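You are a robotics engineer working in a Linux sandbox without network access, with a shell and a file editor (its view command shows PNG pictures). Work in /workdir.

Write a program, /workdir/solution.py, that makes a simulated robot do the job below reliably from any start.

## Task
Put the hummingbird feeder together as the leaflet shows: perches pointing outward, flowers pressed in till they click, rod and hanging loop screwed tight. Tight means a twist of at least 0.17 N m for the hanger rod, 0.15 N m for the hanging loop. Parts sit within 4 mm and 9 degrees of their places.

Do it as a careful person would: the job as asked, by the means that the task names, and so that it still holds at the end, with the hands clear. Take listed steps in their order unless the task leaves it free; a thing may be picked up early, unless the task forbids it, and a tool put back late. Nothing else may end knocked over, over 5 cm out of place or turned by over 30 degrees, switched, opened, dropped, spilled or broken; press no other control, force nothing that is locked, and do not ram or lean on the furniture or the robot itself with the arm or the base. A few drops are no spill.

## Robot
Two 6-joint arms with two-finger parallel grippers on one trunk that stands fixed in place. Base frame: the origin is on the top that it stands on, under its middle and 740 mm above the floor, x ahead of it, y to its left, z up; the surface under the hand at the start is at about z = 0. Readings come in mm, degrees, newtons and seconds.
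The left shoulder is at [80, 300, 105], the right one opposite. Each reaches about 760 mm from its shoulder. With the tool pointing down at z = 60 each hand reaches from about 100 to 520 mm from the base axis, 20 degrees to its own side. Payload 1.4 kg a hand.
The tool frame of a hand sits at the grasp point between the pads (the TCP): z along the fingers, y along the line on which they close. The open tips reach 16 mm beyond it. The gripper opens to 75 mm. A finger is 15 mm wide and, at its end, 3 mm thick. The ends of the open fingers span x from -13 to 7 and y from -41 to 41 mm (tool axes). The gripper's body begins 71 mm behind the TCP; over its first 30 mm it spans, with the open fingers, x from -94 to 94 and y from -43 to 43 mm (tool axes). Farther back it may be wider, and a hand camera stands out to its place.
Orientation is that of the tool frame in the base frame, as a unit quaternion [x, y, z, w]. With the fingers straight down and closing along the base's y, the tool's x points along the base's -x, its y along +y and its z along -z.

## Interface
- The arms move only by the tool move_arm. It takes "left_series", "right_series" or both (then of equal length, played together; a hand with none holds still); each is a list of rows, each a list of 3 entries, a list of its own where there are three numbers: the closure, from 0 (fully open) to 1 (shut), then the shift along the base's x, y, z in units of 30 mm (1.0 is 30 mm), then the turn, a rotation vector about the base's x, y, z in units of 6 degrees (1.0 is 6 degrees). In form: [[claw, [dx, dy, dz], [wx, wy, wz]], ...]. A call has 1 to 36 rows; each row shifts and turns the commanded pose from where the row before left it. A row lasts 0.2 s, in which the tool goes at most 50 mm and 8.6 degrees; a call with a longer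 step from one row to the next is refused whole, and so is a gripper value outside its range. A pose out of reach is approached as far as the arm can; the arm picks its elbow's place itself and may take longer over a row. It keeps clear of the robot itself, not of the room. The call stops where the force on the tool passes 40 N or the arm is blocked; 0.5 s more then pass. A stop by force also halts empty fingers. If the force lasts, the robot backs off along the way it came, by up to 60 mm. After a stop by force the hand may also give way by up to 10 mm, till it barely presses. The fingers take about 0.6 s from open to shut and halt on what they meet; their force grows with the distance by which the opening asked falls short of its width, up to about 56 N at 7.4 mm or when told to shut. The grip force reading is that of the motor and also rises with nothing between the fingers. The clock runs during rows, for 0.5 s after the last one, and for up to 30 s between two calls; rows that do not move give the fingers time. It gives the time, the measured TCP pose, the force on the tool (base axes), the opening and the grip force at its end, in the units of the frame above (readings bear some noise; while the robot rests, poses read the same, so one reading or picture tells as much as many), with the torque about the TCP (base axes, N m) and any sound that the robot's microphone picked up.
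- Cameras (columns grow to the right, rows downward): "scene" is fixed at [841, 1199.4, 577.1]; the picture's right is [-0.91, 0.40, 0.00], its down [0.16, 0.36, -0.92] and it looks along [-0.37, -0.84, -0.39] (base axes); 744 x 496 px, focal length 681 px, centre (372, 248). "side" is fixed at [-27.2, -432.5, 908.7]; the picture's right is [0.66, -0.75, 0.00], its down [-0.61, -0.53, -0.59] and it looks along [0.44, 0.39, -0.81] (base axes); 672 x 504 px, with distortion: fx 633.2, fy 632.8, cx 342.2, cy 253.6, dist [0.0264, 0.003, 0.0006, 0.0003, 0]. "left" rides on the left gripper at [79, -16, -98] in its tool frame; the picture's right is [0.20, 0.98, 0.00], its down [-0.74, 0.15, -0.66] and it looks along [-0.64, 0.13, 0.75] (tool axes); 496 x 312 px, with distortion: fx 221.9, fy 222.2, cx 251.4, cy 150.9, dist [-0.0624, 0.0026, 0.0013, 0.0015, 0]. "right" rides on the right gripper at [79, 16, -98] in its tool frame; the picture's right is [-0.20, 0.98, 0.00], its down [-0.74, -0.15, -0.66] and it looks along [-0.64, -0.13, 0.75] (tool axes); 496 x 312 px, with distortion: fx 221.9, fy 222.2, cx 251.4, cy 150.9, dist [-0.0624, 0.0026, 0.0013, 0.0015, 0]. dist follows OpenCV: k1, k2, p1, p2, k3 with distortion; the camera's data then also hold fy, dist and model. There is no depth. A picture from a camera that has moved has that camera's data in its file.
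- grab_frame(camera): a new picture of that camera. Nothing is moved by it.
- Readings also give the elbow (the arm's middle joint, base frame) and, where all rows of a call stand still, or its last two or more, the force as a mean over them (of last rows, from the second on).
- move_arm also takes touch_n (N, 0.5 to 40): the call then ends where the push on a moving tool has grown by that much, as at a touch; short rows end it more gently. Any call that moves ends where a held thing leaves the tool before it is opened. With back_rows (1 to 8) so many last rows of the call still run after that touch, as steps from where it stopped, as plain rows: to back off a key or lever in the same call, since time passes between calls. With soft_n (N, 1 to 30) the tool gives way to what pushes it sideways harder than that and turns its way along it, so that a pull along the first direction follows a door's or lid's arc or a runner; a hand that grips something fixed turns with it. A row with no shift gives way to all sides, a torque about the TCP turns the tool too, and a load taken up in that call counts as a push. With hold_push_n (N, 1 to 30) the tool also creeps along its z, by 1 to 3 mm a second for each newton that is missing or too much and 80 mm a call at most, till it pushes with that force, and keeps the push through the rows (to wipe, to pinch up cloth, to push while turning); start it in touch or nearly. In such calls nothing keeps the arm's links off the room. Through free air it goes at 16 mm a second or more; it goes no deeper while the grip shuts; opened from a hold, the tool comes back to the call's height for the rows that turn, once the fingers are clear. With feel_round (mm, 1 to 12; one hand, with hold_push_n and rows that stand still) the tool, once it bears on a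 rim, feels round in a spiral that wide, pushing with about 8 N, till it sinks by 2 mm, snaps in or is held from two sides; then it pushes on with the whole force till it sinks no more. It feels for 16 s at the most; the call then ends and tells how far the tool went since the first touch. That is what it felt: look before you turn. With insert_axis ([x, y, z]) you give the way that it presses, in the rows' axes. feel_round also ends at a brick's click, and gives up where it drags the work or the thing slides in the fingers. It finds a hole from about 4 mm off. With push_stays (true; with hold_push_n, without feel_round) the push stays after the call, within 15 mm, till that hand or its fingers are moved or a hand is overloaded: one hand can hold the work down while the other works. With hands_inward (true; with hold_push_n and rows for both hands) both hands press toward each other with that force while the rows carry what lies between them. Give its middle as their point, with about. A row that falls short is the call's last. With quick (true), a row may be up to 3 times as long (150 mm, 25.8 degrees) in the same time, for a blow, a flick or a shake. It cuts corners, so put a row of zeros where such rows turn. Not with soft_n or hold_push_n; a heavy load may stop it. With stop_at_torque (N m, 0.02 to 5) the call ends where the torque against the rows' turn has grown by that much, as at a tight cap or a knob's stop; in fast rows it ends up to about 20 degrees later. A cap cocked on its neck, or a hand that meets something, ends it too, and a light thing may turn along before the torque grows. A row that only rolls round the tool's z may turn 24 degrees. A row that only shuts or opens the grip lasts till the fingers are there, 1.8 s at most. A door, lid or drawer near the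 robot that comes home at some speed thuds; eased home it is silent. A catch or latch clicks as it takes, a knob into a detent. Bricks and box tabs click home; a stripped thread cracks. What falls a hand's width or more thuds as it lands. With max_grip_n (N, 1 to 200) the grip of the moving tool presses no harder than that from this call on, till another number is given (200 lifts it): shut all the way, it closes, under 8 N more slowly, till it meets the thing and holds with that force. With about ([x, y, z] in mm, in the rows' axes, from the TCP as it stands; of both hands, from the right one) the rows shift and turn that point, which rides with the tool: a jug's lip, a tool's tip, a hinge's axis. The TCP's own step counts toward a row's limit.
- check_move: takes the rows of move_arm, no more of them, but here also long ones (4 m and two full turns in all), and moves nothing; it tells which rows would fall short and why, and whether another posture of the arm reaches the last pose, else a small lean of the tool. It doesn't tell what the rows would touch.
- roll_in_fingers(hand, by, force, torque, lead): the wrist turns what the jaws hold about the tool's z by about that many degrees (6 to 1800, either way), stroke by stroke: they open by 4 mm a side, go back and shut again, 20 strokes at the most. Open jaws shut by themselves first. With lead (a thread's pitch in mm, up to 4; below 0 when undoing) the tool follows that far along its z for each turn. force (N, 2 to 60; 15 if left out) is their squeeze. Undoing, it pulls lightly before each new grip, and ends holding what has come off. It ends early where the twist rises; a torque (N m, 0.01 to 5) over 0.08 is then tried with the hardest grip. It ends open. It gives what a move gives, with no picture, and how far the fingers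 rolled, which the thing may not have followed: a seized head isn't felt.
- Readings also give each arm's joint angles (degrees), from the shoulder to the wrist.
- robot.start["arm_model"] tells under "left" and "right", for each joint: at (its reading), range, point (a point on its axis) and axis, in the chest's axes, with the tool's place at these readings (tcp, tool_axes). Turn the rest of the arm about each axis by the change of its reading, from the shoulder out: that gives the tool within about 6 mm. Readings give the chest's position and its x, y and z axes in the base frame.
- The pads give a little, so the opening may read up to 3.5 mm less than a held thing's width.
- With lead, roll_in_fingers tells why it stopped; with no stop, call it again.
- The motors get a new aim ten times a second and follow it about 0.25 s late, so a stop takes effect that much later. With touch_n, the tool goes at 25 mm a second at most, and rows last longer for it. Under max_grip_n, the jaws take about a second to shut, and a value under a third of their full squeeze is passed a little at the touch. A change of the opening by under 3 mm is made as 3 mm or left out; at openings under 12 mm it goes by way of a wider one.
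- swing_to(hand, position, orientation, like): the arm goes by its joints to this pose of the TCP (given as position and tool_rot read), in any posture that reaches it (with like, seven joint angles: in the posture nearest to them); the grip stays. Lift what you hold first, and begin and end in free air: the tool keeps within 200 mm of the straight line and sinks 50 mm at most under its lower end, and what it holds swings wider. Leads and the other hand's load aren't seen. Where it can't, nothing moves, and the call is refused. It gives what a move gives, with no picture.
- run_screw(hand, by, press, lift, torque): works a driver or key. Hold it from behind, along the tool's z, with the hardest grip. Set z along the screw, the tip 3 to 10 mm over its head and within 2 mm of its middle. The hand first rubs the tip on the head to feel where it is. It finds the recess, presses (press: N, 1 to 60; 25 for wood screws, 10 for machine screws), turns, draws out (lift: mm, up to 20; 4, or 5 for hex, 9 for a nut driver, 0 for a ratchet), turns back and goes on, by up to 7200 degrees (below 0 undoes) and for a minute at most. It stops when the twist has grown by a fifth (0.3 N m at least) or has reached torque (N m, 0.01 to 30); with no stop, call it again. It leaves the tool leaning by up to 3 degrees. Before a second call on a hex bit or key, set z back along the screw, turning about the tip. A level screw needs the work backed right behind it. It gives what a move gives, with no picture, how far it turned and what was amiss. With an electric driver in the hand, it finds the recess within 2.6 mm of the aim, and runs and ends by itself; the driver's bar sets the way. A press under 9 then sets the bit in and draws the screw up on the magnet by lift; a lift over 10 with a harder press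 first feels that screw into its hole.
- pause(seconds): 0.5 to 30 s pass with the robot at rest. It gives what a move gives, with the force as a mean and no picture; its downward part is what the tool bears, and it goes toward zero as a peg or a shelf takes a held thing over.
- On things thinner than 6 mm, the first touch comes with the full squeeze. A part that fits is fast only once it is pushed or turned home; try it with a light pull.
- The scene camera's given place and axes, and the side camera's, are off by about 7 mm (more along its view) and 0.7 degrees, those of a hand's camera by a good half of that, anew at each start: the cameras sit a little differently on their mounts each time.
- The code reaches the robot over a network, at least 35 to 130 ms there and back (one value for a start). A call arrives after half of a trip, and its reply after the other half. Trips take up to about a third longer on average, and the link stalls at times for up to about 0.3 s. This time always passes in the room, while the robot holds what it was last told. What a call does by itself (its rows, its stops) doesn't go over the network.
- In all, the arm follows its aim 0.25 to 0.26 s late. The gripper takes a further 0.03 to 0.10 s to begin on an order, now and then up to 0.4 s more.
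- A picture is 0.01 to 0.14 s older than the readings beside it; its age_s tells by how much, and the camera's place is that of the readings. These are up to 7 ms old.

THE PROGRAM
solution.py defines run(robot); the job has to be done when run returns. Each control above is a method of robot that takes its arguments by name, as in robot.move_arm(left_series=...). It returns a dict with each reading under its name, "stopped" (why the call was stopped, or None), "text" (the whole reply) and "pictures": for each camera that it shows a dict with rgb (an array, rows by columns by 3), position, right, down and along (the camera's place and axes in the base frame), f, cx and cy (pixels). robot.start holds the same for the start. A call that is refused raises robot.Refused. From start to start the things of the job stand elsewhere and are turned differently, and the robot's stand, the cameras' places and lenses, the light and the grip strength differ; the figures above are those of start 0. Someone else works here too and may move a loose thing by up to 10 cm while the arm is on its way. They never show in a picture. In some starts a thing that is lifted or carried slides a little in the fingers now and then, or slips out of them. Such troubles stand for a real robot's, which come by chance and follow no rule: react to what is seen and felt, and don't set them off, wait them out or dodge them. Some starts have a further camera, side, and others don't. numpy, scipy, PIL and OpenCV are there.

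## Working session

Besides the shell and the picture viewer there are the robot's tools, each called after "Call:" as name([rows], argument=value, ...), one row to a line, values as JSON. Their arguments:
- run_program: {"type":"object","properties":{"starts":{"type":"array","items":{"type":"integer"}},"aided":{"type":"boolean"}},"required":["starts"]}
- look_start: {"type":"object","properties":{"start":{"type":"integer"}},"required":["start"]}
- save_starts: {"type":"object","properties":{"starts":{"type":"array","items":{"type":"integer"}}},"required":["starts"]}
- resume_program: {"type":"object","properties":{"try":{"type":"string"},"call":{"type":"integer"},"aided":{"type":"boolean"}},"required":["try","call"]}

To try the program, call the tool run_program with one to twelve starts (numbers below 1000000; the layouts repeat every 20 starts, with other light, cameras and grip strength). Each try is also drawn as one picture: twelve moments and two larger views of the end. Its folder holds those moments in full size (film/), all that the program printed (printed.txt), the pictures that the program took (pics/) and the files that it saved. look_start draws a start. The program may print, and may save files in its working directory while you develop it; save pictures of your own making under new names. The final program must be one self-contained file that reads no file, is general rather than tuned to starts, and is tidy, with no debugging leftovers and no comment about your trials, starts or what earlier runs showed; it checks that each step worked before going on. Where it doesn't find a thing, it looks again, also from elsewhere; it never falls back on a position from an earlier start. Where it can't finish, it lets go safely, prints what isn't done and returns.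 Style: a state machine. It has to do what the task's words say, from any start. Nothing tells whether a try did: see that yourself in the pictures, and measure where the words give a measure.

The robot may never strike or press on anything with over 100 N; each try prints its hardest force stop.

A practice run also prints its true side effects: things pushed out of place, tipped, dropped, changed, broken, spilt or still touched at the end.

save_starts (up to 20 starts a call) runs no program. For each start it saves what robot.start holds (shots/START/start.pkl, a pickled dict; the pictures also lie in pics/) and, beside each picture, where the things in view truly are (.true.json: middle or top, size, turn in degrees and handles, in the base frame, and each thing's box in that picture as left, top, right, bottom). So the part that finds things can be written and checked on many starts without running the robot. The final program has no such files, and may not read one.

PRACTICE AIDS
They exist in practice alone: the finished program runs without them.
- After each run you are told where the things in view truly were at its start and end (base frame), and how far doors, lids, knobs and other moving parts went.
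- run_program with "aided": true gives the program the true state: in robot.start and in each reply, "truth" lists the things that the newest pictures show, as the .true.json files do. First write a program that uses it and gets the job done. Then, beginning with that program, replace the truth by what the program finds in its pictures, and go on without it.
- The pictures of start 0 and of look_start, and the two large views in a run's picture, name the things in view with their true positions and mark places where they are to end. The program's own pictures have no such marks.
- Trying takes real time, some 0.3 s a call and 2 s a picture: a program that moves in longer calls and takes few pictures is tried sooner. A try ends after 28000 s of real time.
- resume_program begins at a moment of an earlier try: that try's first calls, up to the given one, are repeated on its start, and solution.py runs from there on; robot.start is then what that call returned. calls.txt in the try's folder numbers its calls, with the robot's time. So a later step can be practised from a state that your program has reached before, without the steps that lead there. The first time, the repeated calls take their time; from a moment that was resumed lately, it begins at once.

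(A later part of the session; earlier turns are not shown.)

```bash
cd /workdir && cat src/p20* src/p30*
```

```text
# ---------------------------------------------------------------- pictures
class View:
    """A picture, the pose T of its camera, and what stands in front of the things looked for."""

    def __init__(self, picture, T=None, blockers=None):
        self.rgb = np.asarray(picture["rgb"]).astype(np.float32)
        self.height, self.width = self.rgb.shape[:2]
        self.focal = np.array([picture["f"], picture.get("fy", picture["f"])], float)
        self.centre = np.array([picture["cx"], picture["cy"]], float) - 0.5
        self.dist = np.asarray(picture.get("dist", np.zeros(5)), float)
        self.T = stated_pose(picture) if T is None else T
        self.blockers = blockers
        self.white = None
        self.clear = np.ones((self.height, self.width), np.float32)   # 0 where the robot is in the way
        self.known = np.zeros_like(self.clear)                        # 1 where a thing that has been found shows
        self._maps = {}

    def pixels(self, P):
        """Pixels of points that are given in the camera's frame."""
        x, y = (P[:, :2] / np.maximum(P[:, 2:], 1.0)).T
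        k1, k2, p1, p2, k3 = self.dist
        r2 = np.minimum(x * x + y * y, 3.0)
        k = 1 + r2 * (k1 + r2 * (k2 + r2 * k3))
        return np.c_[x * k + 2 * p1 * x * y + p2 * (r2 + 2 * x * x),
                     y * k + 2 * p2 * x * y + p1 * (r2 + 2 * y * y)] * self.focal + self.centre

    def project(self, points):
        return self.pixels(apply(inv(self.T), np.atleast_2d(points)))

    def rays(self, pixels):
        """Directions in the camera's frame, with a depth of one."""
        pixels = np.atleast_2d(pixels)
        rays = np.c_[(pixels - self.centre) / self.focal, np.ones(len(pixels))]
        for _ in range(8):
            rays[:, :2] += (pixels - self.pixels(rays)) / self.focal
        return rays

    def on_level(self, pixels, z):
        """Where the rays through pixels meet the level plane at height z."""
        d = self.rays(pixels) @ self.T[:3, :3].T
        return self.T[:3, 3] + d * ((z - self.T[2, 3]) / np.minimum(d[:, 2], -1e-3))[:, None]

    def inside(self, pixels, border=0):
        return ((pixels >= border) & (pixels <= np.array([self.width, self.height]) - 1 - border)).all(-1)

    def silhouette(self, mesh):
        """The pixels that a mesh covers."""
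        P = apply(inv(self.T), mesh.V)
        mask = np.zeros((self.height, self.width), np.uint8)
        facing = (mesh.N * (mesh.V[mesh.F[:, 0]] - self.T[:3, 3])).sum(1) < 0
        for corners in np.round(self.pixels(P) * 16).astype(np.int32)[mesh.F[facing & (P[mesh.F, 2] > 10).all(1)]]:
            cv2.fillConvexPoly(mask, corners, 1, cv2.LINE_8, 4)
        return mask

    def hide(self, balls):
        """Marks what the gripper and some balls cover as not seen."""
        mask = cv2.dilate(self.silhouette(self.blockers.at(self.T)), np.ones((11, 11), np.uint8))
        P = apply(inv(self.T), balls[:, :3])
        for centre, depth, radius in zip(self.pixels(P), P[:, 2], balls[:, 3]):
            if depth > 1.5 * radius:
                cv2.circle(mask, centre.astype(int).tolist(), int(1.2 * radius * self.focal[0] / depth + 4), 1, -1)
        self.clear = 1 - mask.astype(np.float32)

    def explain(self, mesh, bears=False):
        """Marks the pixels that a mesh accounts for; if it may bear other things, only those of its own colour."""
        silhouette, brush, material = self.silhouette(mesh), np.ones((5, 5), np.uint8), mesh.material[0]
        mask = cv2.dilate(silhouette, brush).astype(np.float32)
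        if material == WOOD:
            mask *= self.chance(WOOD)
        elif bears:
            mask -= cv2.erode(silhouette, brush) * (1 - self.chance(material))
        self.known = np.maximum(self.known, mask)

    def news(self, material):
        return self.chance(material) * (1 - self.known)

    def worth(self, point):
        """How good a look this view has of a point; 0 if it doesn't see it."""
        P = apply(inv(self.T), point)
        pixel = self.pixels(P[None])
        if P[2] < 0.55 * norm(P) or not self.inside(pixel, 4)[0]:
            return 0.0
        around = pixel + np.array([[0, 0], [1, 0], [-1, 0], [0, 1], [0, -1]]) * 14 * self.focal / P[2]
        return float((sample(self.clear, around[None])[0] * self.inside(around)).mean() ** 2 * 200 / max(norm(P), 120))

    def log_tones(self):
        r, g, b = cv2.split(np.log(cv2.GaussianBlur(self.rgb, (0, 0), 0.6) + 8))
        return np.dstack([(r + g + b) / 3, r - g, g - b])

    def own_white(self):
        """The tones of the table, going by this picture alone."""
        tones = self.log_tones()[::4, ::4].reshape(-1, 3)
        plain = (np.abs(tones[:, 1]) < 0.22) & (np.abs(tones[:, 2]) < 0.3) & (tones[:, 0] > np.percentile(tones[:, 0], 80) - 0.7)
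        return np.median(tones[plain] if plain.sum() > 50 else tones, 0)

    def balance(self, white):
        self.white, self._maps = white, {}

    def tones(self):
        """Log lightness, redness and yellowness of each pixel, measured from the table's."""
        if "tones" not in self._maps:
            self._maps["tones"] = cv2.split(self.log_tones() - (self.own_white() if self.white is None else self.white).astype(np.float32))
        return self._maps["tones"]

    def chance(self, material):
        """How much each pixel looks like a material, from 0 to 1."""
        if material not in self._maps:
            self._maps[material] = colour_chance(material, *self.tones()).astype(np.float32)
        return self._maps[material]


def stated_pose(picture):
    u, _, v = np.linalg.svd(np.stack([picture["right"], picture["down"], picture["along"]], 1))
    return pose(u @ v, picture["position"])


def colour_chance(material, light, red, yellow):
    if material == GREEN:
        return sigmoid((-red - 0.22) / 0.05)
    if material == RED:
        return sigmoid((red - 0.45) / 0.08) * sigmoid((0.3 * red - yellow) / 0.06)
    if material == YELLOW:
        return sigmoid((yellow - 0.42) / 0.08) * sigmoid((0.08 + 0.16 * yellow - red) / 0.04)
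    if material == BRASS:
        return sigmoid((yellow + 0.5 * red - 0.42) / 0.08) * sigmoid((0.8 * yellow - red) / 0.06)
    if material in (COPPER, ORANGE):
        return sigmoid((red - 0.26) / 0.05) * sigmoid((red - 0.45 * yellow) / 0.05)
    if material in (BLACK, FINGER):
        return sigmoid((-light - 0.6) / 0.12) * sigmoid((0.3 - np.hypot(red + 0.08, yellow + 0.1)) / 0.05)
    if material == WOOD:
        return sigmoid((yellow - 0.08) / 0.025) * sigmoid((0.45 - yellow) / 0.05) * sigmoid((0.25 - np.abs(red)) / 0.04)
    if material == PAPER:
        return sigmoid((light - 0.12) / 0.1) * sigmoid((0.06 - yellow) / 0.025)
    return np.full_like(light, 0.5)


def sample(image, pixels):
    pixels = pixels.astype(np.float32)
    return cv2.remap(image, pixels[..., 0], pixels[..., 1], cv2.INTER_LINEAR, borderMode=cv2.BORDER_REPLICATE)


# ---------------------------------------------------------------- fitting models to edges
class Outline:
    """Points on the edges of a posed mesh that a view can see, with what lies on either side."""

    def __init__(self, view, mesh, T, others=None, most=260):
        C = inv(view.T) @ T
        V = apply(C, mesh.V)
        E, f1, f2, sharp, convex = mesh.edges()
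        facing = ((mesh.N @ C[:3, :3].T) * V[mesh.F[:, 0]]).sum(1) < 0
        a, b = V[E[:, 0]], V[E[:, 1]]
        shown = np.where(facing[f1] == facing[f2], sharp & facing[f1], convex)
        shown = np.flatnonzero(shown & (np.minimum(a[:, 2], b[:, 2]) > 15))
        pa, pb = view.pixels(a[shown]), view.pixels(b[shown])
        length = np.linalg.norm(pb - pa, axis=1) * (view.inside(pa, -40) | view.inside(pb, -40))
        ends = np.cumsum(length)
        total = ends[-1] if len(ends) else 0.0
        self.spacing = max(1.5, total / most)
        along = np.arange(self.spacing / 2, total, self.spacing)
        k = np.searchsorted(ends, along)
        t = (1 - (ends[k] - along) / length[k])[:, None]
        self.edge, self.t = E[shown[k]], t
        P = a[shown[k]] * (1 - t) + b[shown[k]] * t
        self.pixel = view.pixels(P)
        tangent = unit(view.pixels(P + 0.3 * unit(b[shown[k]] - a[shown[k]])) - self.pixel)
        self.normal = np.c_[tangent[:, 1], -tangent[:, 0]]
        self.point = apply(inv(C), P)
        self.inner = self.outer = np.zeros(len(P), int)
        self.all = len(P)
        if not len(P):
            return
        F, material, N = mesh.F, mesh.material, mesh.N @ C[:3, :3].T
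        for extra in (None if others is None else others.at(inv(view.T)), view.blockers):
            if extra is not None:
                F, V = np.vstack([F, extra.F + len(V)]), np.vstack([V, extra.V])
                material, N = np.concatenate([material, extra.material]), np.vstack([N, extra.N])
        ray = P / P[:, 2:]
        aside = np.c_[1.3 * self.normal / view.focal, np.zeros(len(P))]
        face, depth = (v.reshape(3, -1) for v in cast(V, F, np.vstack([ray, ray - aside, ray + aside])))
        flip = depth[2] < depth[1]
        self.normal[flip] *= -1
        near, far = np.where(flip, face[2], face[1]), np.where(flip, face[1], face[2])
        material = np.append(material, NOTHING)
        self.inner, self.outer = material[near], material[far]
        step = np.abs(depth[1] - depth[2]) > 0.03 * P[:, 2]
        distinct = (self.inner != self.outer) | step | ((N[near] * N[far]).sum(1) < 0.85)
        own = ((near >= 0) & (near < len(mesh.F))) | ((far >= 0) & (far < len(mesh.F)) & (self.inner != FINGER))
        self.keep((depth[0] > P[:, 2] - 0.8) & (near >= 0) & own & distinct & view.inside(self.pixel, 2))

    def keep(self, which):
        for name in ("edge", "t", "pixel", "normal", "point", "inner", "outer"):
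            setattr(self, name, getattr(self, name)[which])

    def border(self):
        """Which points part two materials that differ in colour."""
        alike = np.isin(self.inner, (BLACK, FINGER)) & np.isin(self.outer, (BLACK, FINGER))
        return (self.inner != self.outer) & ~alike


def edge_candidates(view, outline, reach):
    """Offsets along each normal at which the picture has an edge, and how well each one suits."""
    steps = np.arange(-reach - 3, reach + 3.01, 0.5)
    line = outline.pixel[:, None] + steps[None, :, None] * outline.normal[:, None]
    beside = outline.normal[:, None, ::-1] * [1, -1]
    colour = (sample(view.rgb, line - beside) + sample(view.rgb, line) + sample(view.rgb, line + beside)) / 3
    shiny = (outline.inner == BRASS) & outline.border()
    grey = colour[shiny].mean(2, keepdims=True)
    colour[shiny] = (colour[shiny] + 8) / (grey + 8) * (0.35 * grey + 0.65 * grey.mean(1, keepdims=True))
    slope = np.linalg.norm(colour[:, 8:-4] + colour[:, 7:-5] - colour[:, 5:-7] - colour[:, 4:-8], axis=2) / 2
    lightness = np.minimum(colour[:, 9:-3].mean(2), colour[:, 3:-9].mean(2))
    before, middle, after = slope[:, :-2], slope[:, 1:-1], slope[:, 2:]
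    peak = (middle > before) & (middle >= after)
    offset = steps[7:-7] + 0.25 * np.clip((after - before) / (2 * middle - before - after + 1e-6), -1, 1)
    strength = (middle / (5 + 0.12 * lightness[:, 1:-1])) ** 2
    suits = np.zeros_like(middle)
    border = outline.border()
    for inner, outer in set(zip(outline.inner, outline.outer)):
        rows = (outline.inner == inner) & (outline.outer == outer)
        mine = sample(view.chance(outer if inner == HOLE else inner), line[rows])
        low, high = (mine[:, 2:-12] + mine[:, 4:-10]) / 2, (mine[:, 12:-2] + mine[:, 10:-4]) / 2
        if inner == HOLE:
            suits[rows] = 0.8 * high
        elif outer == HOLE:
            suits[rows] = 0.8 * low
        elif border[rows][0]:
            suits[rows] = low * (1 - high) + 0.08 * low + 0.01
        else:
            suits[rows] = 0.4 * low * high
    return offset, peak * suits * strength / (1 + strength) * view.inside(line[:, 7:-7], 1)


def pixel_jacobian(view, T, outline, pivot):
    """Offsets of the outline's points along their normals, and their change with a small motion."""
    world = apply(T, outline.point)
    P = apply(inv(view.T), world)
    n = outline.normal * view.focal
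    along = np.c_[n, -(n * P[:, :2]).sum(1) / P[:, 2]] / P[:, 2:] @ view.T[:3, :3].T
    offset = ((view.pixels(P) - outline.pixel) * outline.normal).sum(1)
    return offset, np.c_[along, np.cross(world - pivot, along)]


def match(candidates, offset, blur):
    """Each point's distance to the edge that it most likely belongs to, and its weight."""
    where, suits = candidates
    miss = where - offset[:, None]
    weight = suits * np.exp(-0.5 * (miss / blur) ** 2)
    sharp = weight ** 2
    return (sharp * miss).sum(1) / (sharp.sum(1) + 1e-12), weight.sum(1) / (weight.sum(1) + 0.15)


def spread(shift_mm, turn_deg, axes=None):
    """The information matrix of a pose that is known to these tolerances along the given axes."""
    info = np.diag(1 / np.r_[np.broadcast_to(shift_mm, 3), np.broadcast_to(turn_deg, 3) * DEG] ** 2)
    frame = np.kron(np.eye(2), np.eye(3) if axes is None else axes)
    return frame @ info @ frame.T


def difference(T, prior, centre):
    return np.r_[apply(T, centre) - apply(prior, centre), rotvec(T[:3, :3] @ prior[:3, :3].T)]


class Fit:
    """A fitted pose T, with how well the pictures bear out the model's border (score, a share) and inner edges (detail)."""

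    def __init__(self, T, score=0.0, detail=0.0, seen=0.0, info=None):
        self.T, self.score, self.detail, self.seen, self.info = T, score, detail, seen, info


def fit(views, mesh, T, info, others=None, reach=8, prior=None, centre=None, most=260):
    """Moves a mesh from pose T until its edges lie on those of the pictures, which may look a little swollen or shrunk."""
    prior = T if prior is None else prior
    centre = (mesh.V.min(0) + mesh.V.max(0)) / 2 if centre is None else centre
    swell = 0.0
    for span in [r for r in (16, 8, 4) if r <= reach] + [2.5]:
        outlines = [(v, o) for v in views for o in [Outline(v, mesh, T, others, most)] if len(o.point)]
        if not outlines:
            return Fit(T)
        found = [edge_candidates(v, o, span) for v, o in outlines]
        for blur in np.geomspace(span * 0.55, max(span * 0.22, 0.6), 5):
            pivot = apply(T, centre)
            H, g = np.pad(info, (0, 1)), np.r_[-info @ difference(T, prior, centre), -swell / 0.25 ** 2]
            H[6, 6] = 1 / 0.25 ** 2
            good, count = np.zeros(2), 0.0
            for (view, outline), candidates in zip(outlines, found):
                offset, J = pixel_jacobian(view, T, outline, pivot)
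                border = outline.border()
                J = np.c_[J, outline.outer == NOTHING]
                miss, weight = match(candidates, offset + swell * J[:, 6], blur)
                inner = outline.outer == outline.inner
                inner |= np.isin(outline.inner, (HOLE, ORANGE)) | np.isin(outline.outer, (HOLE, ORANGE))
                good += outline.spacing * np.array([(weight[border] > 0.5).sum(), (weight[inner] - 0.2).sum()])
                count += outline.spacing * border.sum()
                weight = weight * min(outline.spacing / 4, 1) / (0.7 * blur) ** 2
                H += J.T @ (J * weight[:, None])
                g += J.T @ (weight * miss)
            step = np.linalg.solve(H, g)
            T, swell = moved(turned(T, rotation(step[3:6]), pivot), step[:3]), swell + step[6]
    return Fit(T, *good / max(count, 1), count, H[:6, :6] - np.outer(H[6, :6], H[6, :6]) / H[6, 6])


def best_shift(view, mesh, T, reach, others=None):
    """Slides a mesh across the picture to where its colours agree best with it."""
    outline = Outline(view, mesh, T, others, 200)
    outline.keep(outline.border() & (outline.inner != HOLE))
    if len(outline.point) < 8:
        return T
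    stride = max(1.5, reach / 14)
    steps = np.arange(-reach, reach + 0.1, stride)
    shifts = np.stack(np.meshgrid(steps, steps), -1).reshape(-1, 1, 2)
    score = -0.08 * len(outline.point) * (shifts[:, 0] ** 2).sum(1) / reach ** 2
    for material in set(outline.inner):
        rows = outline.inner == material
        at, across = outline.pixel[rows] + shifts, max(1.8, 0.8 * stride) * outline.normal[rows]
        score += (sample(view.chance(material), at - across) - sample(view.chance(material), at + across)).sum(1)
    middle = outline.pixel.mean(0)
    before, after = view.rays([middle, middle + shifts[score.argmax(), 0]]) @ view.T[:3, :3].T
    return turned(T, align(before, after), view.T[:3, 3])


# ---------------------------------------------------------------- the arms' geometry
SIDES = {"left": 1, "right": -1}
LOWEST = np.array([-148, -88, 2, -88, -88, -118]) * DEG
HIGHEST = np.array([148, 118, 175, 88, 88, 118]) * DEG
WRIST_TO_TCP = np.array([44.0, 0.0, 166.2])
FOREARM, FOREARM_BEND = np.hypot(60, 245), np.arctan2(60, 245)
WIDEST, FINGERTIP = 75.0, np.array([1.2, 0.0, 16.0])

# A finger in slices along the tool's z: z, back edge, front edge, inner face, outer face.
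FINGER_SLICES = np.array([[-55, -82, 6.8, 4.0, 23.0], [-48, -64, 6.7, 3.2, 21.8], [-33, -46.2, 6.7, 2.0, 15.7],
                          [-18, -33.5, 6.9, 1.2, 8.7], [-3, -18.8, 6.4, 0.0, 5.6], [8, -9.7, 6.4, 0.0, 3.9],
                          [13, -4.9, 6.6, 0.0, 2.5], [14, -2.2, 4.5, 0.0, 2.0]])


def spins(axis, angles):
    """A stack of rotations about one axis of the frame."""
    i, j = (axis + 1) % 3, (axis + 2) % 3
    T = np.tile(np.eye(4), (len(angles), 1, 1))
    T[:, i, i] = T[:, j, j] = np.cos(angles)
    T[:, j, i] = np.sin(angles)
    T[:, i, j] = -T[:, j, i]
    return T


def link_frames(side, Q):
    """Frames of the upper arm, forearm, wrist, wrist's end and tool for rows of joint angles."""
    a, b, c, d, e, f = np.atleast_2d(Q).T
    upper = shift(60, 300 * side) @ spins(2, a) @ shift(20, 0, 105) @ spins(1, b)
    fore = upper @ shift(z=264) @ spins(1, c)
    wrist = fore @ shift(-60, 0, 245) @ spins(1, d)
    end = wrist @ shift(z=74) @ spins(0, -e)
    return upper, fore, wrist, end, end @ spins(2, f) @ shift(*WRIST_TO_TCP)


def forward(side, q):
    return link_frames(side, q)[-1][0]


def inverse(side, T):
    """Joint angles for a tool pose or a stack of them; NaN where the arm is too short."""
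    R = T[..., :3, :3]
    W = T[..., :3, 3] - R @ WRIST_TO_TCP - (60, 300 * side, 0)
    a = np.arctan2(W[..., 1], W[..., 0])
    ahead = np.cos(a)[..., None] * R[..., 0, :] + np.sin(a)[..., None] * R[..., 1, :]
    across = np.cos(a)[..., None] * R[..., 1, :] - np.sin(a)[..., None] * R[..., 0, :]
    pitch = np.arctan2(ahead[..., 2], R[..., 2, 2]) % (2 * np.pi)
    r = np.hypot(W[..., 0], W[..., 1]) - 20 - 74 * np.sin(pitch)
    z = W[..., 2] - 105 - 74 * np.cos(pitch)
    cosine = (r * r + z * z - 264 ** 2 - FOREARM ** 2) / (2 * 264 * FOREARM)
    bend = np.arccos(np.where(np.abs(cosine) < 1, cosine, np.nan))
    b = np.arctan2(r, z) - np.arctan2(FOREARM * np.sin(bend), 264 + FOREARM * np.cos(bend))
    c = bend + FOREARM_BEND
    return np.stack([a, b, c, pitch - b - c, np.arcsin(np.clip(across[..., 2], -1, 1)),
                     np.arctan2(across[..., 0], across[..., 1])], -1)


def room_in_joints(Q):
    """Degrees left to the nearest joint limit or to the stretched elbow."""
    room = np.minimum(np.minimum(Q - LOWEST, HIGHEST - Q).min(-1), Q[..., 2] - FOREARM_BEND - 15 * DEG) / DEG
    return np.where(np.isnan(room), -99.0, room)


def jacobian(side, q):
    """Shift (mm) and turn of the tool for a radian of each joint."""
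    T = link_frames(side, q + 1e-5 * np.vstack([np.zeros(6), np.eye(6)]))[-1]
    turn = T[1:, :3, :3] @ T[0, :3, :3].T
    return np.c_[T[1:, :3, 3] - T[0, :3, 3], turn[:, 2, 1], turn[:, 0, 2], turn[:, 1, 0]].T / 1e-5


def weight_torques(side, q):
    """About what the arm's own weight does to each joint, in N m."""
    _, fore, wrist, _, tool = link_frames(side, q + 1e-4 * np.vstack([np.zeros(6), np.eye(6)]))
    height = 0.9 * (tool @ (-35, 0, -100, 1))[:, 2] + 1.2 * wrist[:, 2, 3] + 1.5 * fore[:, 2, 3]
    return (height[0] - height[1:]) * 98.1


def finger_mesh(width, material=FINGER):
    return union([loft([rect(back, front, *sorted((s * (width / 2 + inner), s * (width / 2 + outer))), z)
                        for z, back, front, inner, outer in FINGER_SLICES], material) for s in (1, -1)])


def jaw_base_mesh(width):
    return box(-90, 7.5, -width / 2 - 25, width / 2 + 25, -62, -46, FINGER) + box(-90, 10, -50, 50, -85, -58, FINGER)


def gripper_mesh(width):
    return finger_mesh(width) + jaw_base_mesh(width)


def string_of_balls(start, end, radius, count):
    return np.c_[np.linspace(start, end, count), np.full(count, float(radius))]


def finger_balls():
    """Balls (x, y, z, radius) that fill the finger on the +y side of shut jaws."""
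    balls = []
    for z in (13.5, 10, 6, 1.5, -4, -10, -17, -25, -34, -44, -54):
        back, front, inner, outer = (np.interp(z, FINGER_SLICES[:, 0], FINGER_SLICES[:, k]) for k in range(1, 5))
        r, y = (outer - inner) / 2, (outer + inner) / 2
        balls.append(string_of_balls((back + r, y, z), (front - r, y, z), r, int((front - back) / (2.5 + 1.3 * r)) + 1))
    return np.vstack(balls)


FINGER_BALLS = finger_balls()
LINK_BALLS = [string_of_balls((0, 0, 30), (0, 0, 264), 45, 5),
              np.vstack([string_of_balls((-60, 0, 30), (-60, 0, 190), 38, 4), [[-60, 0, 245, 45]]]),
              np.array([[-50, 0, 74, 42], [0, 0, 45, 36]], float),
              np.array([[0, 0, 0, 38], [0, 0, 40, 36]], float)]


def hand_balls(side, width):
    """Balls that fill the fingers, the gripper's body and its camera, in the tool's frame."""
    finger = FINGER_BALLS + (0, width / 2, 0, 0)
    rail = [(x, y, -72, 14) for x in (-78, -55, -32, -5) for y in (-34, -12, 12, 34)]
    rest = [(-44, 0, -98, 36), (-75, 0, -95, 20), (5, -6 * side, -110, 8), (25, -9 * side, -110, 8),
            (45, -12 * side, -110, 8), (62, -14 * side, -110, 8), (88, -18 * side, -108, 21)]
    return np.vstack([finger, finger * (1, -1, 1, 1), rail, rest])


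def carry(frames, balls):
    """Balls in each of a stack of frames."""
    centres = balls[:, :3] @ frames[:, :3, :3].transpose(0, 2, 1) + frames[:, None, :3, 3]
    return np.concatenate([centres, np.broadcast_to(balls[:, 3:], centres.shape[:2] + (1,))], -1)


def stated_mount(side):
    return stated_pose({"right": (0.202 * side, 0.979, 0), "down": (-0.739, 0.153 * side, -0.657),
                        "along": (-0.643, 0.132 * side, 0.754), "position": (78.7, -16.2 * side, -98.8)})
```

```bash
cd /workdir && cat src/p40* src/p50*
```

```text
# ---------------------------------------------------------------- moving an arm
STIFFNESS = np.array([80, 80, 80, 10, 10, 10.0])                 # N m for a radian
FRICTION = np.array([0.29, 0.32, 0.32, 0.52, 0.58, 0.48]) * DEG  # how far an unloaded joint trails its aim
DRAG = 0.115 / STIFFNESS                                         # and how much farther for a N m of load
GIVE = np.array([0.04, 0.04, 0.05, 0.33, 0.7, 0.4]) * DEG        # unread bending for a N m
PLAY = np.array([0.1, 0.05, 0.01, 0.01, 0.03, 0.05]) * DEG       # unread slack in the gears
RUN_UP = np.array([1.2, 1.2, 1.2, 1.8, 1.8, 1.8]) * DEG
FREE, NOD = np.zeros(6), np.eye(6)[1]


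class Trouble(Exception):
    """A step did not work out; the state machine decides what to try next."""


class Lag:
    """How far each joint comes to rest behind its aim, learnt as the arm moves."""

    def __init__(self):
        self.weights = np.tile([1.0, 0.0, 0.0], (6, 1))
        self.doubt = np.tile(np.diag([0.15, 0.4, 0.12 * DEG]) ** 2, (6, 1, 1))

    @staticmethod
    def terms(load, direction):
        return np.stack([direction * (FRICTION + DRAG * np.abs(load)), DRAG * load, np.ones_like(load)], -1)

    def expect(self, load, direction):
        return (self.terms(load, direction) * self.weights).sum(-1)

    def learn(self, joints, load, direction, lag):
        misses = np.clip(lag - self.expect(load, direction), -0.5 * DEG, 0.5 * DEG)
        for k in np.flatnonzero(joints):
            terms = self.terms(load, direction)[k]
            gain = self.doubt[k] @ terms / (terms @ self.doubt[k] @ terms + (0.18 * DEG) ** 2)
            self.weights[k] += gain * misses[k]
            self.doubt[k] += np.diag([0.01, 0.02, 0.015 * DEG]) ** 2 - np.outer(gain, terms @ self.doubt[k])


class Arm:
    """One arm. Poses are true ones: the readings are corrected by what calibration has found."""

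    def __init__(self, robot, name):
        self.robot, self.name, self.side = robot, name, SIDES[name]
        self.base, self.offsets, self.mount = np.eye(4), np.zeros(6), stated_mount(self.side)
        self.lag, self.direction = Lag(), np.zeros(6)
        self.push = FREE               # force and torque that the tool is told to exert
        self.closure, self.squeeze = 0.0, 200
        self.load = self.hold = None   # the thing in the fingers, and its pose in the tool's frame
        self.heard, self.white = "", None   # sounds so far; the table's colour in this arm's camera
        self.foot = np.array([60.0, 300 * self.side])
        self.take(robot.start)
        self.aim = self.read.copy()

    def take(self, reply):
        self.reply, key = reply, self.name + "_"
        self.read = inverse(self.side, pose(Rotation.from_quat(reply[key + "tool_rot"]).as_matrix(), reply[key + "position"]))
        self.felt = np.r_[reply.get(key + "mean force", reply[key + "wrist_force"]), reply[key + "ft_torque"]]
        self.width = reply[key + "grip_width"]
        self.heard += " " + str(reply.get("heard", ""))

    def torques(self, q, wrench):
        return jacobian(self.side, q).T @ (wrench * [1e-3, 1e-3, 1e-3, 1, 1, 1]) if wrench.any() else np.zeros(6)

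    @property
    def bent(self):
        """The joint angles as read, with the bending and slack that the motors don't see."""
        load = weight_torques(self.side, self.read) - self.torques(self.read, self.push)
        return self.read + GIVE * load - PLAY * self.direction

    @property
    def q(self):
        return self.bent + self.offsets

    @property
    def pose(self):
        return self.tools(self.q)[0]

    def tools(self, Q):
        return self.base @ link_frames(self.side, Q)[-1]

    def reach(self, tools):
        return inverse(self.side, inv(self.base) @ tools)

    def body(self, Q, tool_balls):
        """Balls that fill the whole arm, for each of some postures."""
        return np.concatenate([carry(self.base @ F, balls) for F, balls in zip(link_frames(self.side, Q), LINK_BALLS + [tool_balls])], 1)

    def balls(self, width=None):
        balls = hand_balls(self.side, self.width if width is None else width)
        return balls if self.load is None else np.vstack([balls, carry(self.hold[None], self.load.kind.balls)[0]])

    def resync(self):
        """Gives the arm an absolute aim where it stands, in free air."""
        T = forward(self.side, self.read)
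        self.aim = self.read.copy()
        self.take(self.robot.swing_to(hand=self.name, position=T[:3, 3].tolist(),
                                      orientation=Rotation.from_matrix(T[:3, :3]).as_quat().tolist()))

    def rows(self, aims):
        rows, before = [], forward(self.side, self.aim)
        for T in link_frames(self.side, aims)[-1]:
            step, turn = (T[:3, 3] - before[:3, 3]) / 30, rotvec(T[:3, :3] @ before[:3, :3].T) / (6 * DEG)
            parts = int(max(norm(step) / 1.6, norm(turn) / 1.4)) + 1
            rows += [[self.closure, (step / parts).tolist(), (turn / parts).tolist()]] * parts
            before = T
        return rows

    def send(self, aims, still=2, **extra):
        """Plays joint aims, one a row; raises Trouble if the robot did not go through with them."""
        aims = np.clip(aims, LOWEST + 0.3 * DEG, HIGHEST - 0.3 * DEG)
        rows = self.rows(aims) + [[self.closure, [0, 0, 0], [0, 0, 0]]] * still
        for first in range(0, len(rows), 36):
            reply = self.robot.move_arm(**{self.name + "_series": rows[first:first + 36]}, max_grip_n=self.squeeze, **extra)
            self.take(reply)
            short = [k for k in reply if "out of reach" in k]
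            if reply["stopped"] or short:
                self.aim = self.read.copy()
                raise Trouble(f"the {self.name} arm was stopped: {reply['stopped'] or short[0]}")
        self.aim = aims[-1].copy()

    def follow(self, path, push=None, still=2, free=True, **extra):
        """Goes through true joint angles, each joint led by its lag, while what the tool exerts goes over to push."""
        push = self.push if push is None else push
        at, run, aims = self.q, np.zeros(6), []
        for q, share in zip(path, np.linspace(0, 1, len(path) + 1)[1:]):
            effort = self.torques(q, self.push + share * (push - self.push))
            load = weight_torques(self.side, q) - effort
            step = np.where(np.abs(q - at) > 0.06 * DEG, q - at, 0)
            run = np.where(step * run < 0, step, run + step)
            at, self.direction = at + step, np.where(run, np.sign(run), self.direction)
            aims.append(q - self.offsets - GIVE * load + PLAY * self.direction + effort / STIFFNESS
                        + self.lag.expect(load, np.clip(run / (0.15 * DEG), -1, 1)))
        self.push = push
        self.send(np.array(aims), still, **extra)
        if free and still >= 2 and not push.any():
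            self.lag.learn(np.abs(run) > 0.7 * DEG, load, self.direction, self.aim - self.read)

    def straight(self, A, B, step=8.0, turn=3.0):
        """Joint angles along the straight way between two poses."""
        count = int(max(np.array(gap(A, B)) / (step, turn))) + 1
        path = self.reach(np.array([blend(A, B, (k + 1) / count) for k in range(count)]))
        if room_in_joints(path).min() < -4:
            raise Trouble(f"the {self.name} arm cannot go straight there")
        return path

    def line(self, T, step=8.0, **how):
        self.follow(self.straight(self.pose, T, step), **how)

    def travel(self, corners):
        """Goes by the joints through corner postures, easing in and out of each leg."""
        path, at = [], self.q
        for q in corners:
            tools = self.tools(np.linspace(at, q, 9))
            length = np.sum([gap(A, B) for A, B in zip(tools, tools[1:])], 0)
            count = int(max(length / (32, 6.2))) + 2
            t = np.arange(1, count + 1) / count
            path += list(at + (t - 0.5 * np.sin(2 * np.pi * t) / (2 * np.pi))[:, None] * (q - at))
            at = q
        self.follow(np.array(path))

    def lever(self, q, tip):
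        """How a point of the tool moves for a radian of each joint."""
        points = self.tools(q + 1e-4 * np.vstack([np.zeros(6), np.eye(6)])) @ np.r_[tip, 1]
        return (points[1:, :3] - points[0, :3]).T / 1e-4

    def miss(self, tip, target):
        """By how much a nod of the shoulder would take the tool's tip past a target."""
        turn = (target - apply(self.pose, tip))[2] / self.lever(self.q, tip)[2, 1]
        miss = apply(self.tools(self.q + NOD * turn)[0], tip) - target
        return miss * (1, 1, 0)

    def hover(self, T, tip, height=3.5, tolerance=0.45):
        """Stops where a nod of the shoulder alone brings the tool's tip to where pose T has it.

        The joints stick on small corrections, so every attempt is a fresh run-up."""
        target, lead = apply(T, tip), np.zeros(3)
        J = self.lever(self.reach(T), tip)
        signs = np.array([1, 1, 1, -1, -np.sign(J[:, 0] @ J[:, 4]) or 1, 1])
        run_up = signs * RUN_UP
        run_up[1] += max(J[2] @ run_up + 5, 0) / -J[2, 1]
        for attempt in range(9):
            q = self.reach(moved(T, lead)) + NOD * height / J[2, 1]
            self.follow(q - np.outer([1, 1, 0.6, 0.3, 0.1, 0], run_up))
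            miss = self.miss(tip, target)
            if norm(miss) < tolerance + 0.06 * attempt:
                break
            lead -= miss / (attempt + 2)

    def nod(self, tip, height):
        """Lowers the tool's tip to a height by the shoulder alone."""
        turn = (height - apply(self.pose, tip)[2]) / self.lever(self.q, tip)[2, 1]
        self.follow(self.q + np.outer(np.linspace(0, turn, 5)[1:], NOD), free=False)

    def press(self, force, rows=3):
        """Pushes straight down where the tool stands."""
        self.follow(np.tile(self.q, (rows, 1)), np.r_[0, 0, -force, 0, 0, 0], free=False)

    def stir(self, radius, depth):
        """Aims deeper and leads the tool round in a small spiral, so that what it holds finds its hole."""
        T, share = self.pose, np.arange(1, 25) / 24
        offsets = radius * np.sin(np.pi * share)[:, None] ** 0.5 * np.c_[np.cos(6 * np.pi * share), np.sin(6 * np.pi * share), 0 * share]
        self.follow(self.reach(np.array([moved(T, offset - depth * UP) for offset in offsets])), free=False)

    def grip(self, width, squeeze=200):
        self.closure, self.squeeze = float(np.clip(1 - width / WIDEST, 0, 1)), squeeze
        self.send(self.aim[None], 2)

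    def picture(self):
        reply = self.robot.grab_frame(camera=self.name)
        self.heard += " " + str(reply.get("heard", ""))
        view = View(reply["pictures"][self.name])
        view.arm, view.bent, view.opening = self, self.bent, self.width
        return view
# ---------------------------------------------------------------- things and the room they take
def block(x0, x1, y0, y1, z0, z1, T=np.eye(4)):
    low, high = np.array([x0, y0, z0], float), np.array([x1, y1, z1], float)
    return inv(T @ shift(*(low + high) / 2)), (high - low) / 2, 0.0, np.inf


def drum(r, z0, z1, T=np.eye(4), wall=np.inf):
    return block(-r, r, -r, r, z0, z1, T)[:2] + (r, wall)


def distance_to(solids, points):
    """Signed distance from points to the nearest of some blocks and drums."""
    nearest = np.full(len(points), np.inf)
    for frame, half, rounding, wall in solids:
        x, y, z = (np.abs(apply(frame, points)) - half + (rounding, rounding, 0)).T
        flat = np.hypot(np.maximum(x, 0), np.maximum(y, 0)) + np.minimum(np.maximum(x, y), 0) - rounding
        flat = np.maximum(flat, -flat - wall)
        nearest = np.minimum(nearest, np.hypot(np.maximum(flat, 0), np.maximum(z, 0)) + np.minimum(np.maximum(flat, z), 0))
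    return nearest


class Kind:
    """A sort of thing: its mesh for the cameras and its solids for keeping clear of it."""

    def __init__(self, name, mesh, solids, repeat=0, rests=(), handy=1):
        self.name, self.mesh, self.solids, self.material = name, mesh, solids, mesh.material[0]
        self.repeat = repeat   # degrees about its axis after which it looks the same; 0 if it is round
        self.rests = [unit(up) for up in rests]   # what points up in the ways it lies by itself; the handiest first
        self.handy = handy     # from how many of those it can be mounted
        self.centre = (mesh.V.min(0) + mesh.V.max(0)) / 2
        self.size = np.linalg.norm(mesh.V - self.centre, axis=1).max()
        ends = mesh.V[mesh.edges()[0]]
        points = np.vstack([ends[:, 0] + t * (ends[:, 1] - ends[:, 0]) for t in (0, 0.25, 0.5, 0.75)])
        points = points[np.unique(np.round(points / (self.size / 3.5)), axis=0, return_index=True)[1]]
        self.balls = np.c_[points, np.full(len(points), 2.0)]

    def ups(self, rests):
        """Some rests with their look-alikes."""
        return np.array([rz(turn * DEG) @ up for up in rests for turn in range(0, 360 if up[2] < 0.999 else 1, self.repeat or 60)])


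QUARTERS = [pose(rz(k * np.pi / 2)) for k in range(4)]
BASIN = Kind("basin", make_basin(), [drum(71.1, 0, RIM_Z, wall=8), drum(64, 0, 7.8), block(-7, 7, -7, 7, 0, 51.6), drum(3, 0, 67.3)]
             + [block(64, 94.7, -9, 9, 8, SOCKET_Z, T) for T in QUARTERS], 90, [UP])
COVER = Kind("cover", make_cover(), [drum(74.5, 0, 5.7), drum(16.8, 0, 19.4)], 90, [UP, -UP])
FLOWER = Kind("flower", make_flower(), [drum(4, 0, 12), drum(15.5, 11.9, 20.5)], 72, [UP, -UP, (0.67, 0, 0.74)])
PERCH = Kind("perch", make_perch(), [block(-4, 4, -4, 4, 0, 17), block(-6.6, 6.6, -6.6, 6.6, 17.3, 30.5), block(0, 32, -2.9, 2.9, 23, 28.8),
                                     block(29.1, 34.9, -21, 21, 23, 28.8)], 360, [(-0.61, 0, 0.79), (0.36, 0.93, 0), (0.36, -0.93, 0), (0.09, 0, -1)])
MOAT = Kind("moat", make_moat(), [drum(24.7, 0, 19.6)], 0, [UP, -UP])
ROD = Kind("rod", make_rod(), [drum(12.1, 0, 17), drum(3.8, 0, 72), drum(8.9, 71.6, 74.7), drum(2.8, 0, 106.2)], 0, [UP, (1, 0, -0.05)])
LOOP = Kind("loop", make_loop(), [drum(9.9, 0, 17), drum(16.2, -2.6, 2.6, pose(rx(np.pi / 2), (0, 0, 32.4)), 5.1)], 180, [UP, (0.1, 0.97, -0.2)], 2)
TRAY = Kind("tray", box(-58, 58, -115, 115, 0, 22, WOOD), [block(-58, 58, -115, 115, 0, 22)])
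BOARD = Kind("board", box(-25, 25, -85, 85, 0, 12, WOOD), [block(-25, 25, -85, 85, 0, 12)] + [drum(2.5, 0, 21, shift(y=y)) for y in (-60, 60)])
LEAFLET = Kind("leaflet", loft([rect(0, 5, -210, 210, 0), rect(186, 191, -210, 210, 265)], PAPER),
               [block(-4, 150, -214, 214, 0, 335, pose(ry(35 * DEG)))])

# Room that the arms keep out of until the things that may stand in it have been found.
UNSEEN_PARTS = Kind("low parts", box(0, 900, -800, 800, 0, 45, NOTHING), [block(0, 900, -800, 800, 0, 45)])
UNSEEN_ROD = Kind("rod", box(260, 900, -800, 800, 0, 130, NOTHING), [block(260, 900, -800, 800, 0, 130)])
UNSEEN_LEAFLET = Kind("leaflet", box(485, 900, -800, 800, 0, 280, NOTHING), [block(0, 300, -800, 800, 0, 340, pose(ry(35 * DEG), (485, 0, 0)))])


class Thing:
    """Something on the table. Once it is mounted, place is its pose in the basin's frame; tight tells that it is fast there."""

    def __init__(self, kind, T):
        self.kind, self.T, self.place, self.tight = kind, T, None, False

    @property
    def centre(self):
        return apply(self.T, self.kind.centre)


STAND = [drum(62, 0, 70), drum(28, 0, 900)] + [solid for T in (shift(60, 300), shift(60, -300))
                                               for solid in (drum(62, 0, 150, T), block(-38, 38, -102, 102, 0, 22, T))]


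class World:
    def __init__(self, arms):
        self.arms, self.things = arms, []

    def all(self, kind):
        return [thing for thing in self.things if thing.kind is kind]

    def add(self, kind, T, views):
        self.things.append(Thing(kind, T))
        for view in views:
            view.explain(kind.mesh.at(T))
        return self.things[-1]

    def meshes_near(self, spot, radius, but=()):
        """The things that may hide something near a spot, as one mesh."""
        meshes = [thing.kind.mesh.at(thing.T) for thing in self.things if thing not in but and thing.kind.material != NOTHING
                  and distance_to(thing.kind.solids, apply(inv(thing.T), [(*spot[:2], 10)]))[0] < radius]
        return union(meshes) if meshes else None

    def drop(self, kind):
        self.things = [thing for thing in self.things if thing.kind is not kind]

    def explain(self, views, bearers=()):
        """Marks in some views what the things found so far account for; other parts may lie on those of some kinds."""
        for view, thing in itertools.product(views, self.things):
            if thing.kind.material != NOTHING:
                view.explain(thing.kind.mesh.at(thing.T), thing.kind in bearers)

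    def room(self, points, but=()):
        """The distance from points to the nearest thing or part of the robot's stand."""
        flat = points.reshape(-1, 3)
        distances = [distance_to(thing.kind.solids, apply(inv(thing.T), flat)) for thing in self.things if thing not in but]
        return np.min(distances + [distance_to(STAND, flat)], 0).reshape(points.shape[:-1])

    def other(self, arm):
        return next(a for a in self.arms if a is not arm)

    def look(self, arm):
        """A view through an arm's camera."""
        view = arm.picture()
        view.mate, view.white = self.other(arm).bent, arm.white
        return self.frame(view)

    def frame(self, view):
        """Works out where a view was taken from and what of the robot is in its way."""
        arm, mate = view.arm, self.other(view.arm)
        view.T = arm.tools(view.bent + arm.offsets)[0] @ arm.mount
        view.blockers = gripper_mesh(view.opening).at(inv(arm.mount))
        own = arm.body(view.bent + arm.offsets, np.zeros((0, 4)))[0, :sum(map(len, LINK_BALLS[:2]))]
        view.hide(np.vstack([own, mate.body(view.mate + mate.offsets, hand_balls(mate.side, WIDEST))[0]]))
        return view

    def clearance(self, arm, Q, tool_balls, skip=(), other=True, far=45.0):
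        """For each posture, the least distance from the arm to the table, the things and the rest of the robot."""
        balls = arm.body(Q, tool_balls)
        centres, radii = balls[..., :3], balls[..., 3] + 0.4 * np.clip(balls[..., 3] - 4, 0, 10)
        room = np.minimum(centres[..., 2] - radii, far)
        carried = [a.load for a in self.arms]
        for thing in self.things:
            if thing not in skip and thing not in carried:
                close = ((centres - thing.centre) ** 2).sum(-1) < (thing.kind.size + radii + far) ** 2
                room[close] = np.minimum(room[close], distance_to(thing.kind.solids, apply(inv(thing.T), centres[close])) - radii[close])
        upper, links = len(LINK_BALLS[0]), sum(map(len, LINK_BALLS[:2]))
        close = centres[..., 0] < 125 + radii + far
        close[:, :links] = False
        room[close] = np.minimum(room[close], distance_to(STAND, centres[close]) - radii[close])
        big = links + np.flatnonzero(radii[0, links:] > 8)
        room = np.minimum(room.min(1), ball_gaps(balls[:, big], balls[:, :upper]))
        if other:
            mate = self.other(arm)
            theirs = mate.body(mate.q, mate.balls())
            room = np.minimum(room, ball_gaps(coarse(balls), coarse(theirs)) - 15)
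        return room

    def way(self, arm, goal, tool_balls):
        """Corner postures of a way to a goal posture, as high and wide of things as is handy."""
        start = arm.q
        ends = self.clearance(arm, np.array([start, goal]), tool_balls)

        def strain(a, b, wish):
            """The cost of a leg; infinite if it comes too near anything."""
            Q = np.linspace(a, b, int(np.abs((b - a) * LEVERS).sum() / 16) + 2)
            away = np.abs((Q[:, None] - [start, goal]) * LEVERS).sum(-1)
            need = np.minimum((np.minimum(ends, wish) - 1.5 + 0.005 * (wish - 5) * away).min(1), wish)
            room = self.clearance(arm, Q, tool_balls)
            return np.inf if (room < need).any() else 16 * (1 + 5 * (1 - room / 45)).sum()

        def cost(corners, wish):
            total = 60 * len(corners)
            for a, b in zip([start] + corners, corners):
                total += strain(a, b, wish) if total < np.inf else 0
            return total

        def lifted(q, share):
            return q + share * (RAISED - q) * (0, 1, 1, 0.5, 0, 0)

        def astray(q):
            return np.clip(lifted(q, random.uniform()) + random.normal(0, 0.3, 6) * random.uniform(), LOWEST + 0.1, HIGHEST - 0.1)

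        plain = [[goal], [lifted((start + goal) / 2, 0.4), goal]] + [[lifted(start, s), lifted(goal, s), goal] for s in (0.2, 0.45, 1)]
        random = np.random.default_rng(0)
        for wish in (16, 10, 5):
            for batch in range(5):
                ways = [[astray(start), astray(goal), goal] for _ in range(10)] if batch else plain
                costs = [cost(corners, wish) for corners in ways]
                if min(costs) < np.inf:
                    return ways[int(np.argmin(costs))]
        raise Trouble(f"no free way for the {arm.name} arm")

    def go(self, arm, goal):
        """Takes an arm to a tool pose or a posture through free air."""
        arm.travel(self.way(arm, goal if goal.ndim == 1 else arm.reach(goal), arm.balls()))

    def park(self, arm):
        q = RAISED + (arm.side * 40 * DEG, 0, 0, 0, 0, 0)
        if np.abs(arm.q - q).max() > 8 * DEG:
            self.go(arm, q)


RAISED = np.array([0, -22, 62, 75, 0, 0]) * DEG
LEVERS = np.array([450, 450, 400, 260, 180, 130.0])


def coarse(balls):
    """Fewer balls for the same body: the small ones are thinned out and swollen."""
    small = np.flatnonzero(balls[0, :, 3] <= 8)
    return np.concatenate([np.delete(balls, small, 1), balls[:, small[::5]] + (0, 0, 0, 5)], 1)


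def ball_gaps(A, B):
    """The least gap between two sets of balls, for each of a stack of postures."""
    squares = (A[..., :3] ** 2).sum(-1)[..., None] + (B[..., :3] ** 2).sum(-1)[:, None] - 2 * A[..., :3] @ B[..., :3].transpose(0, 2, 1)
    return (np.sqrt(np.maximum(squares, 0)) - A[..., 3:] - B[:, None, :, 3]).min((1, 2))
```

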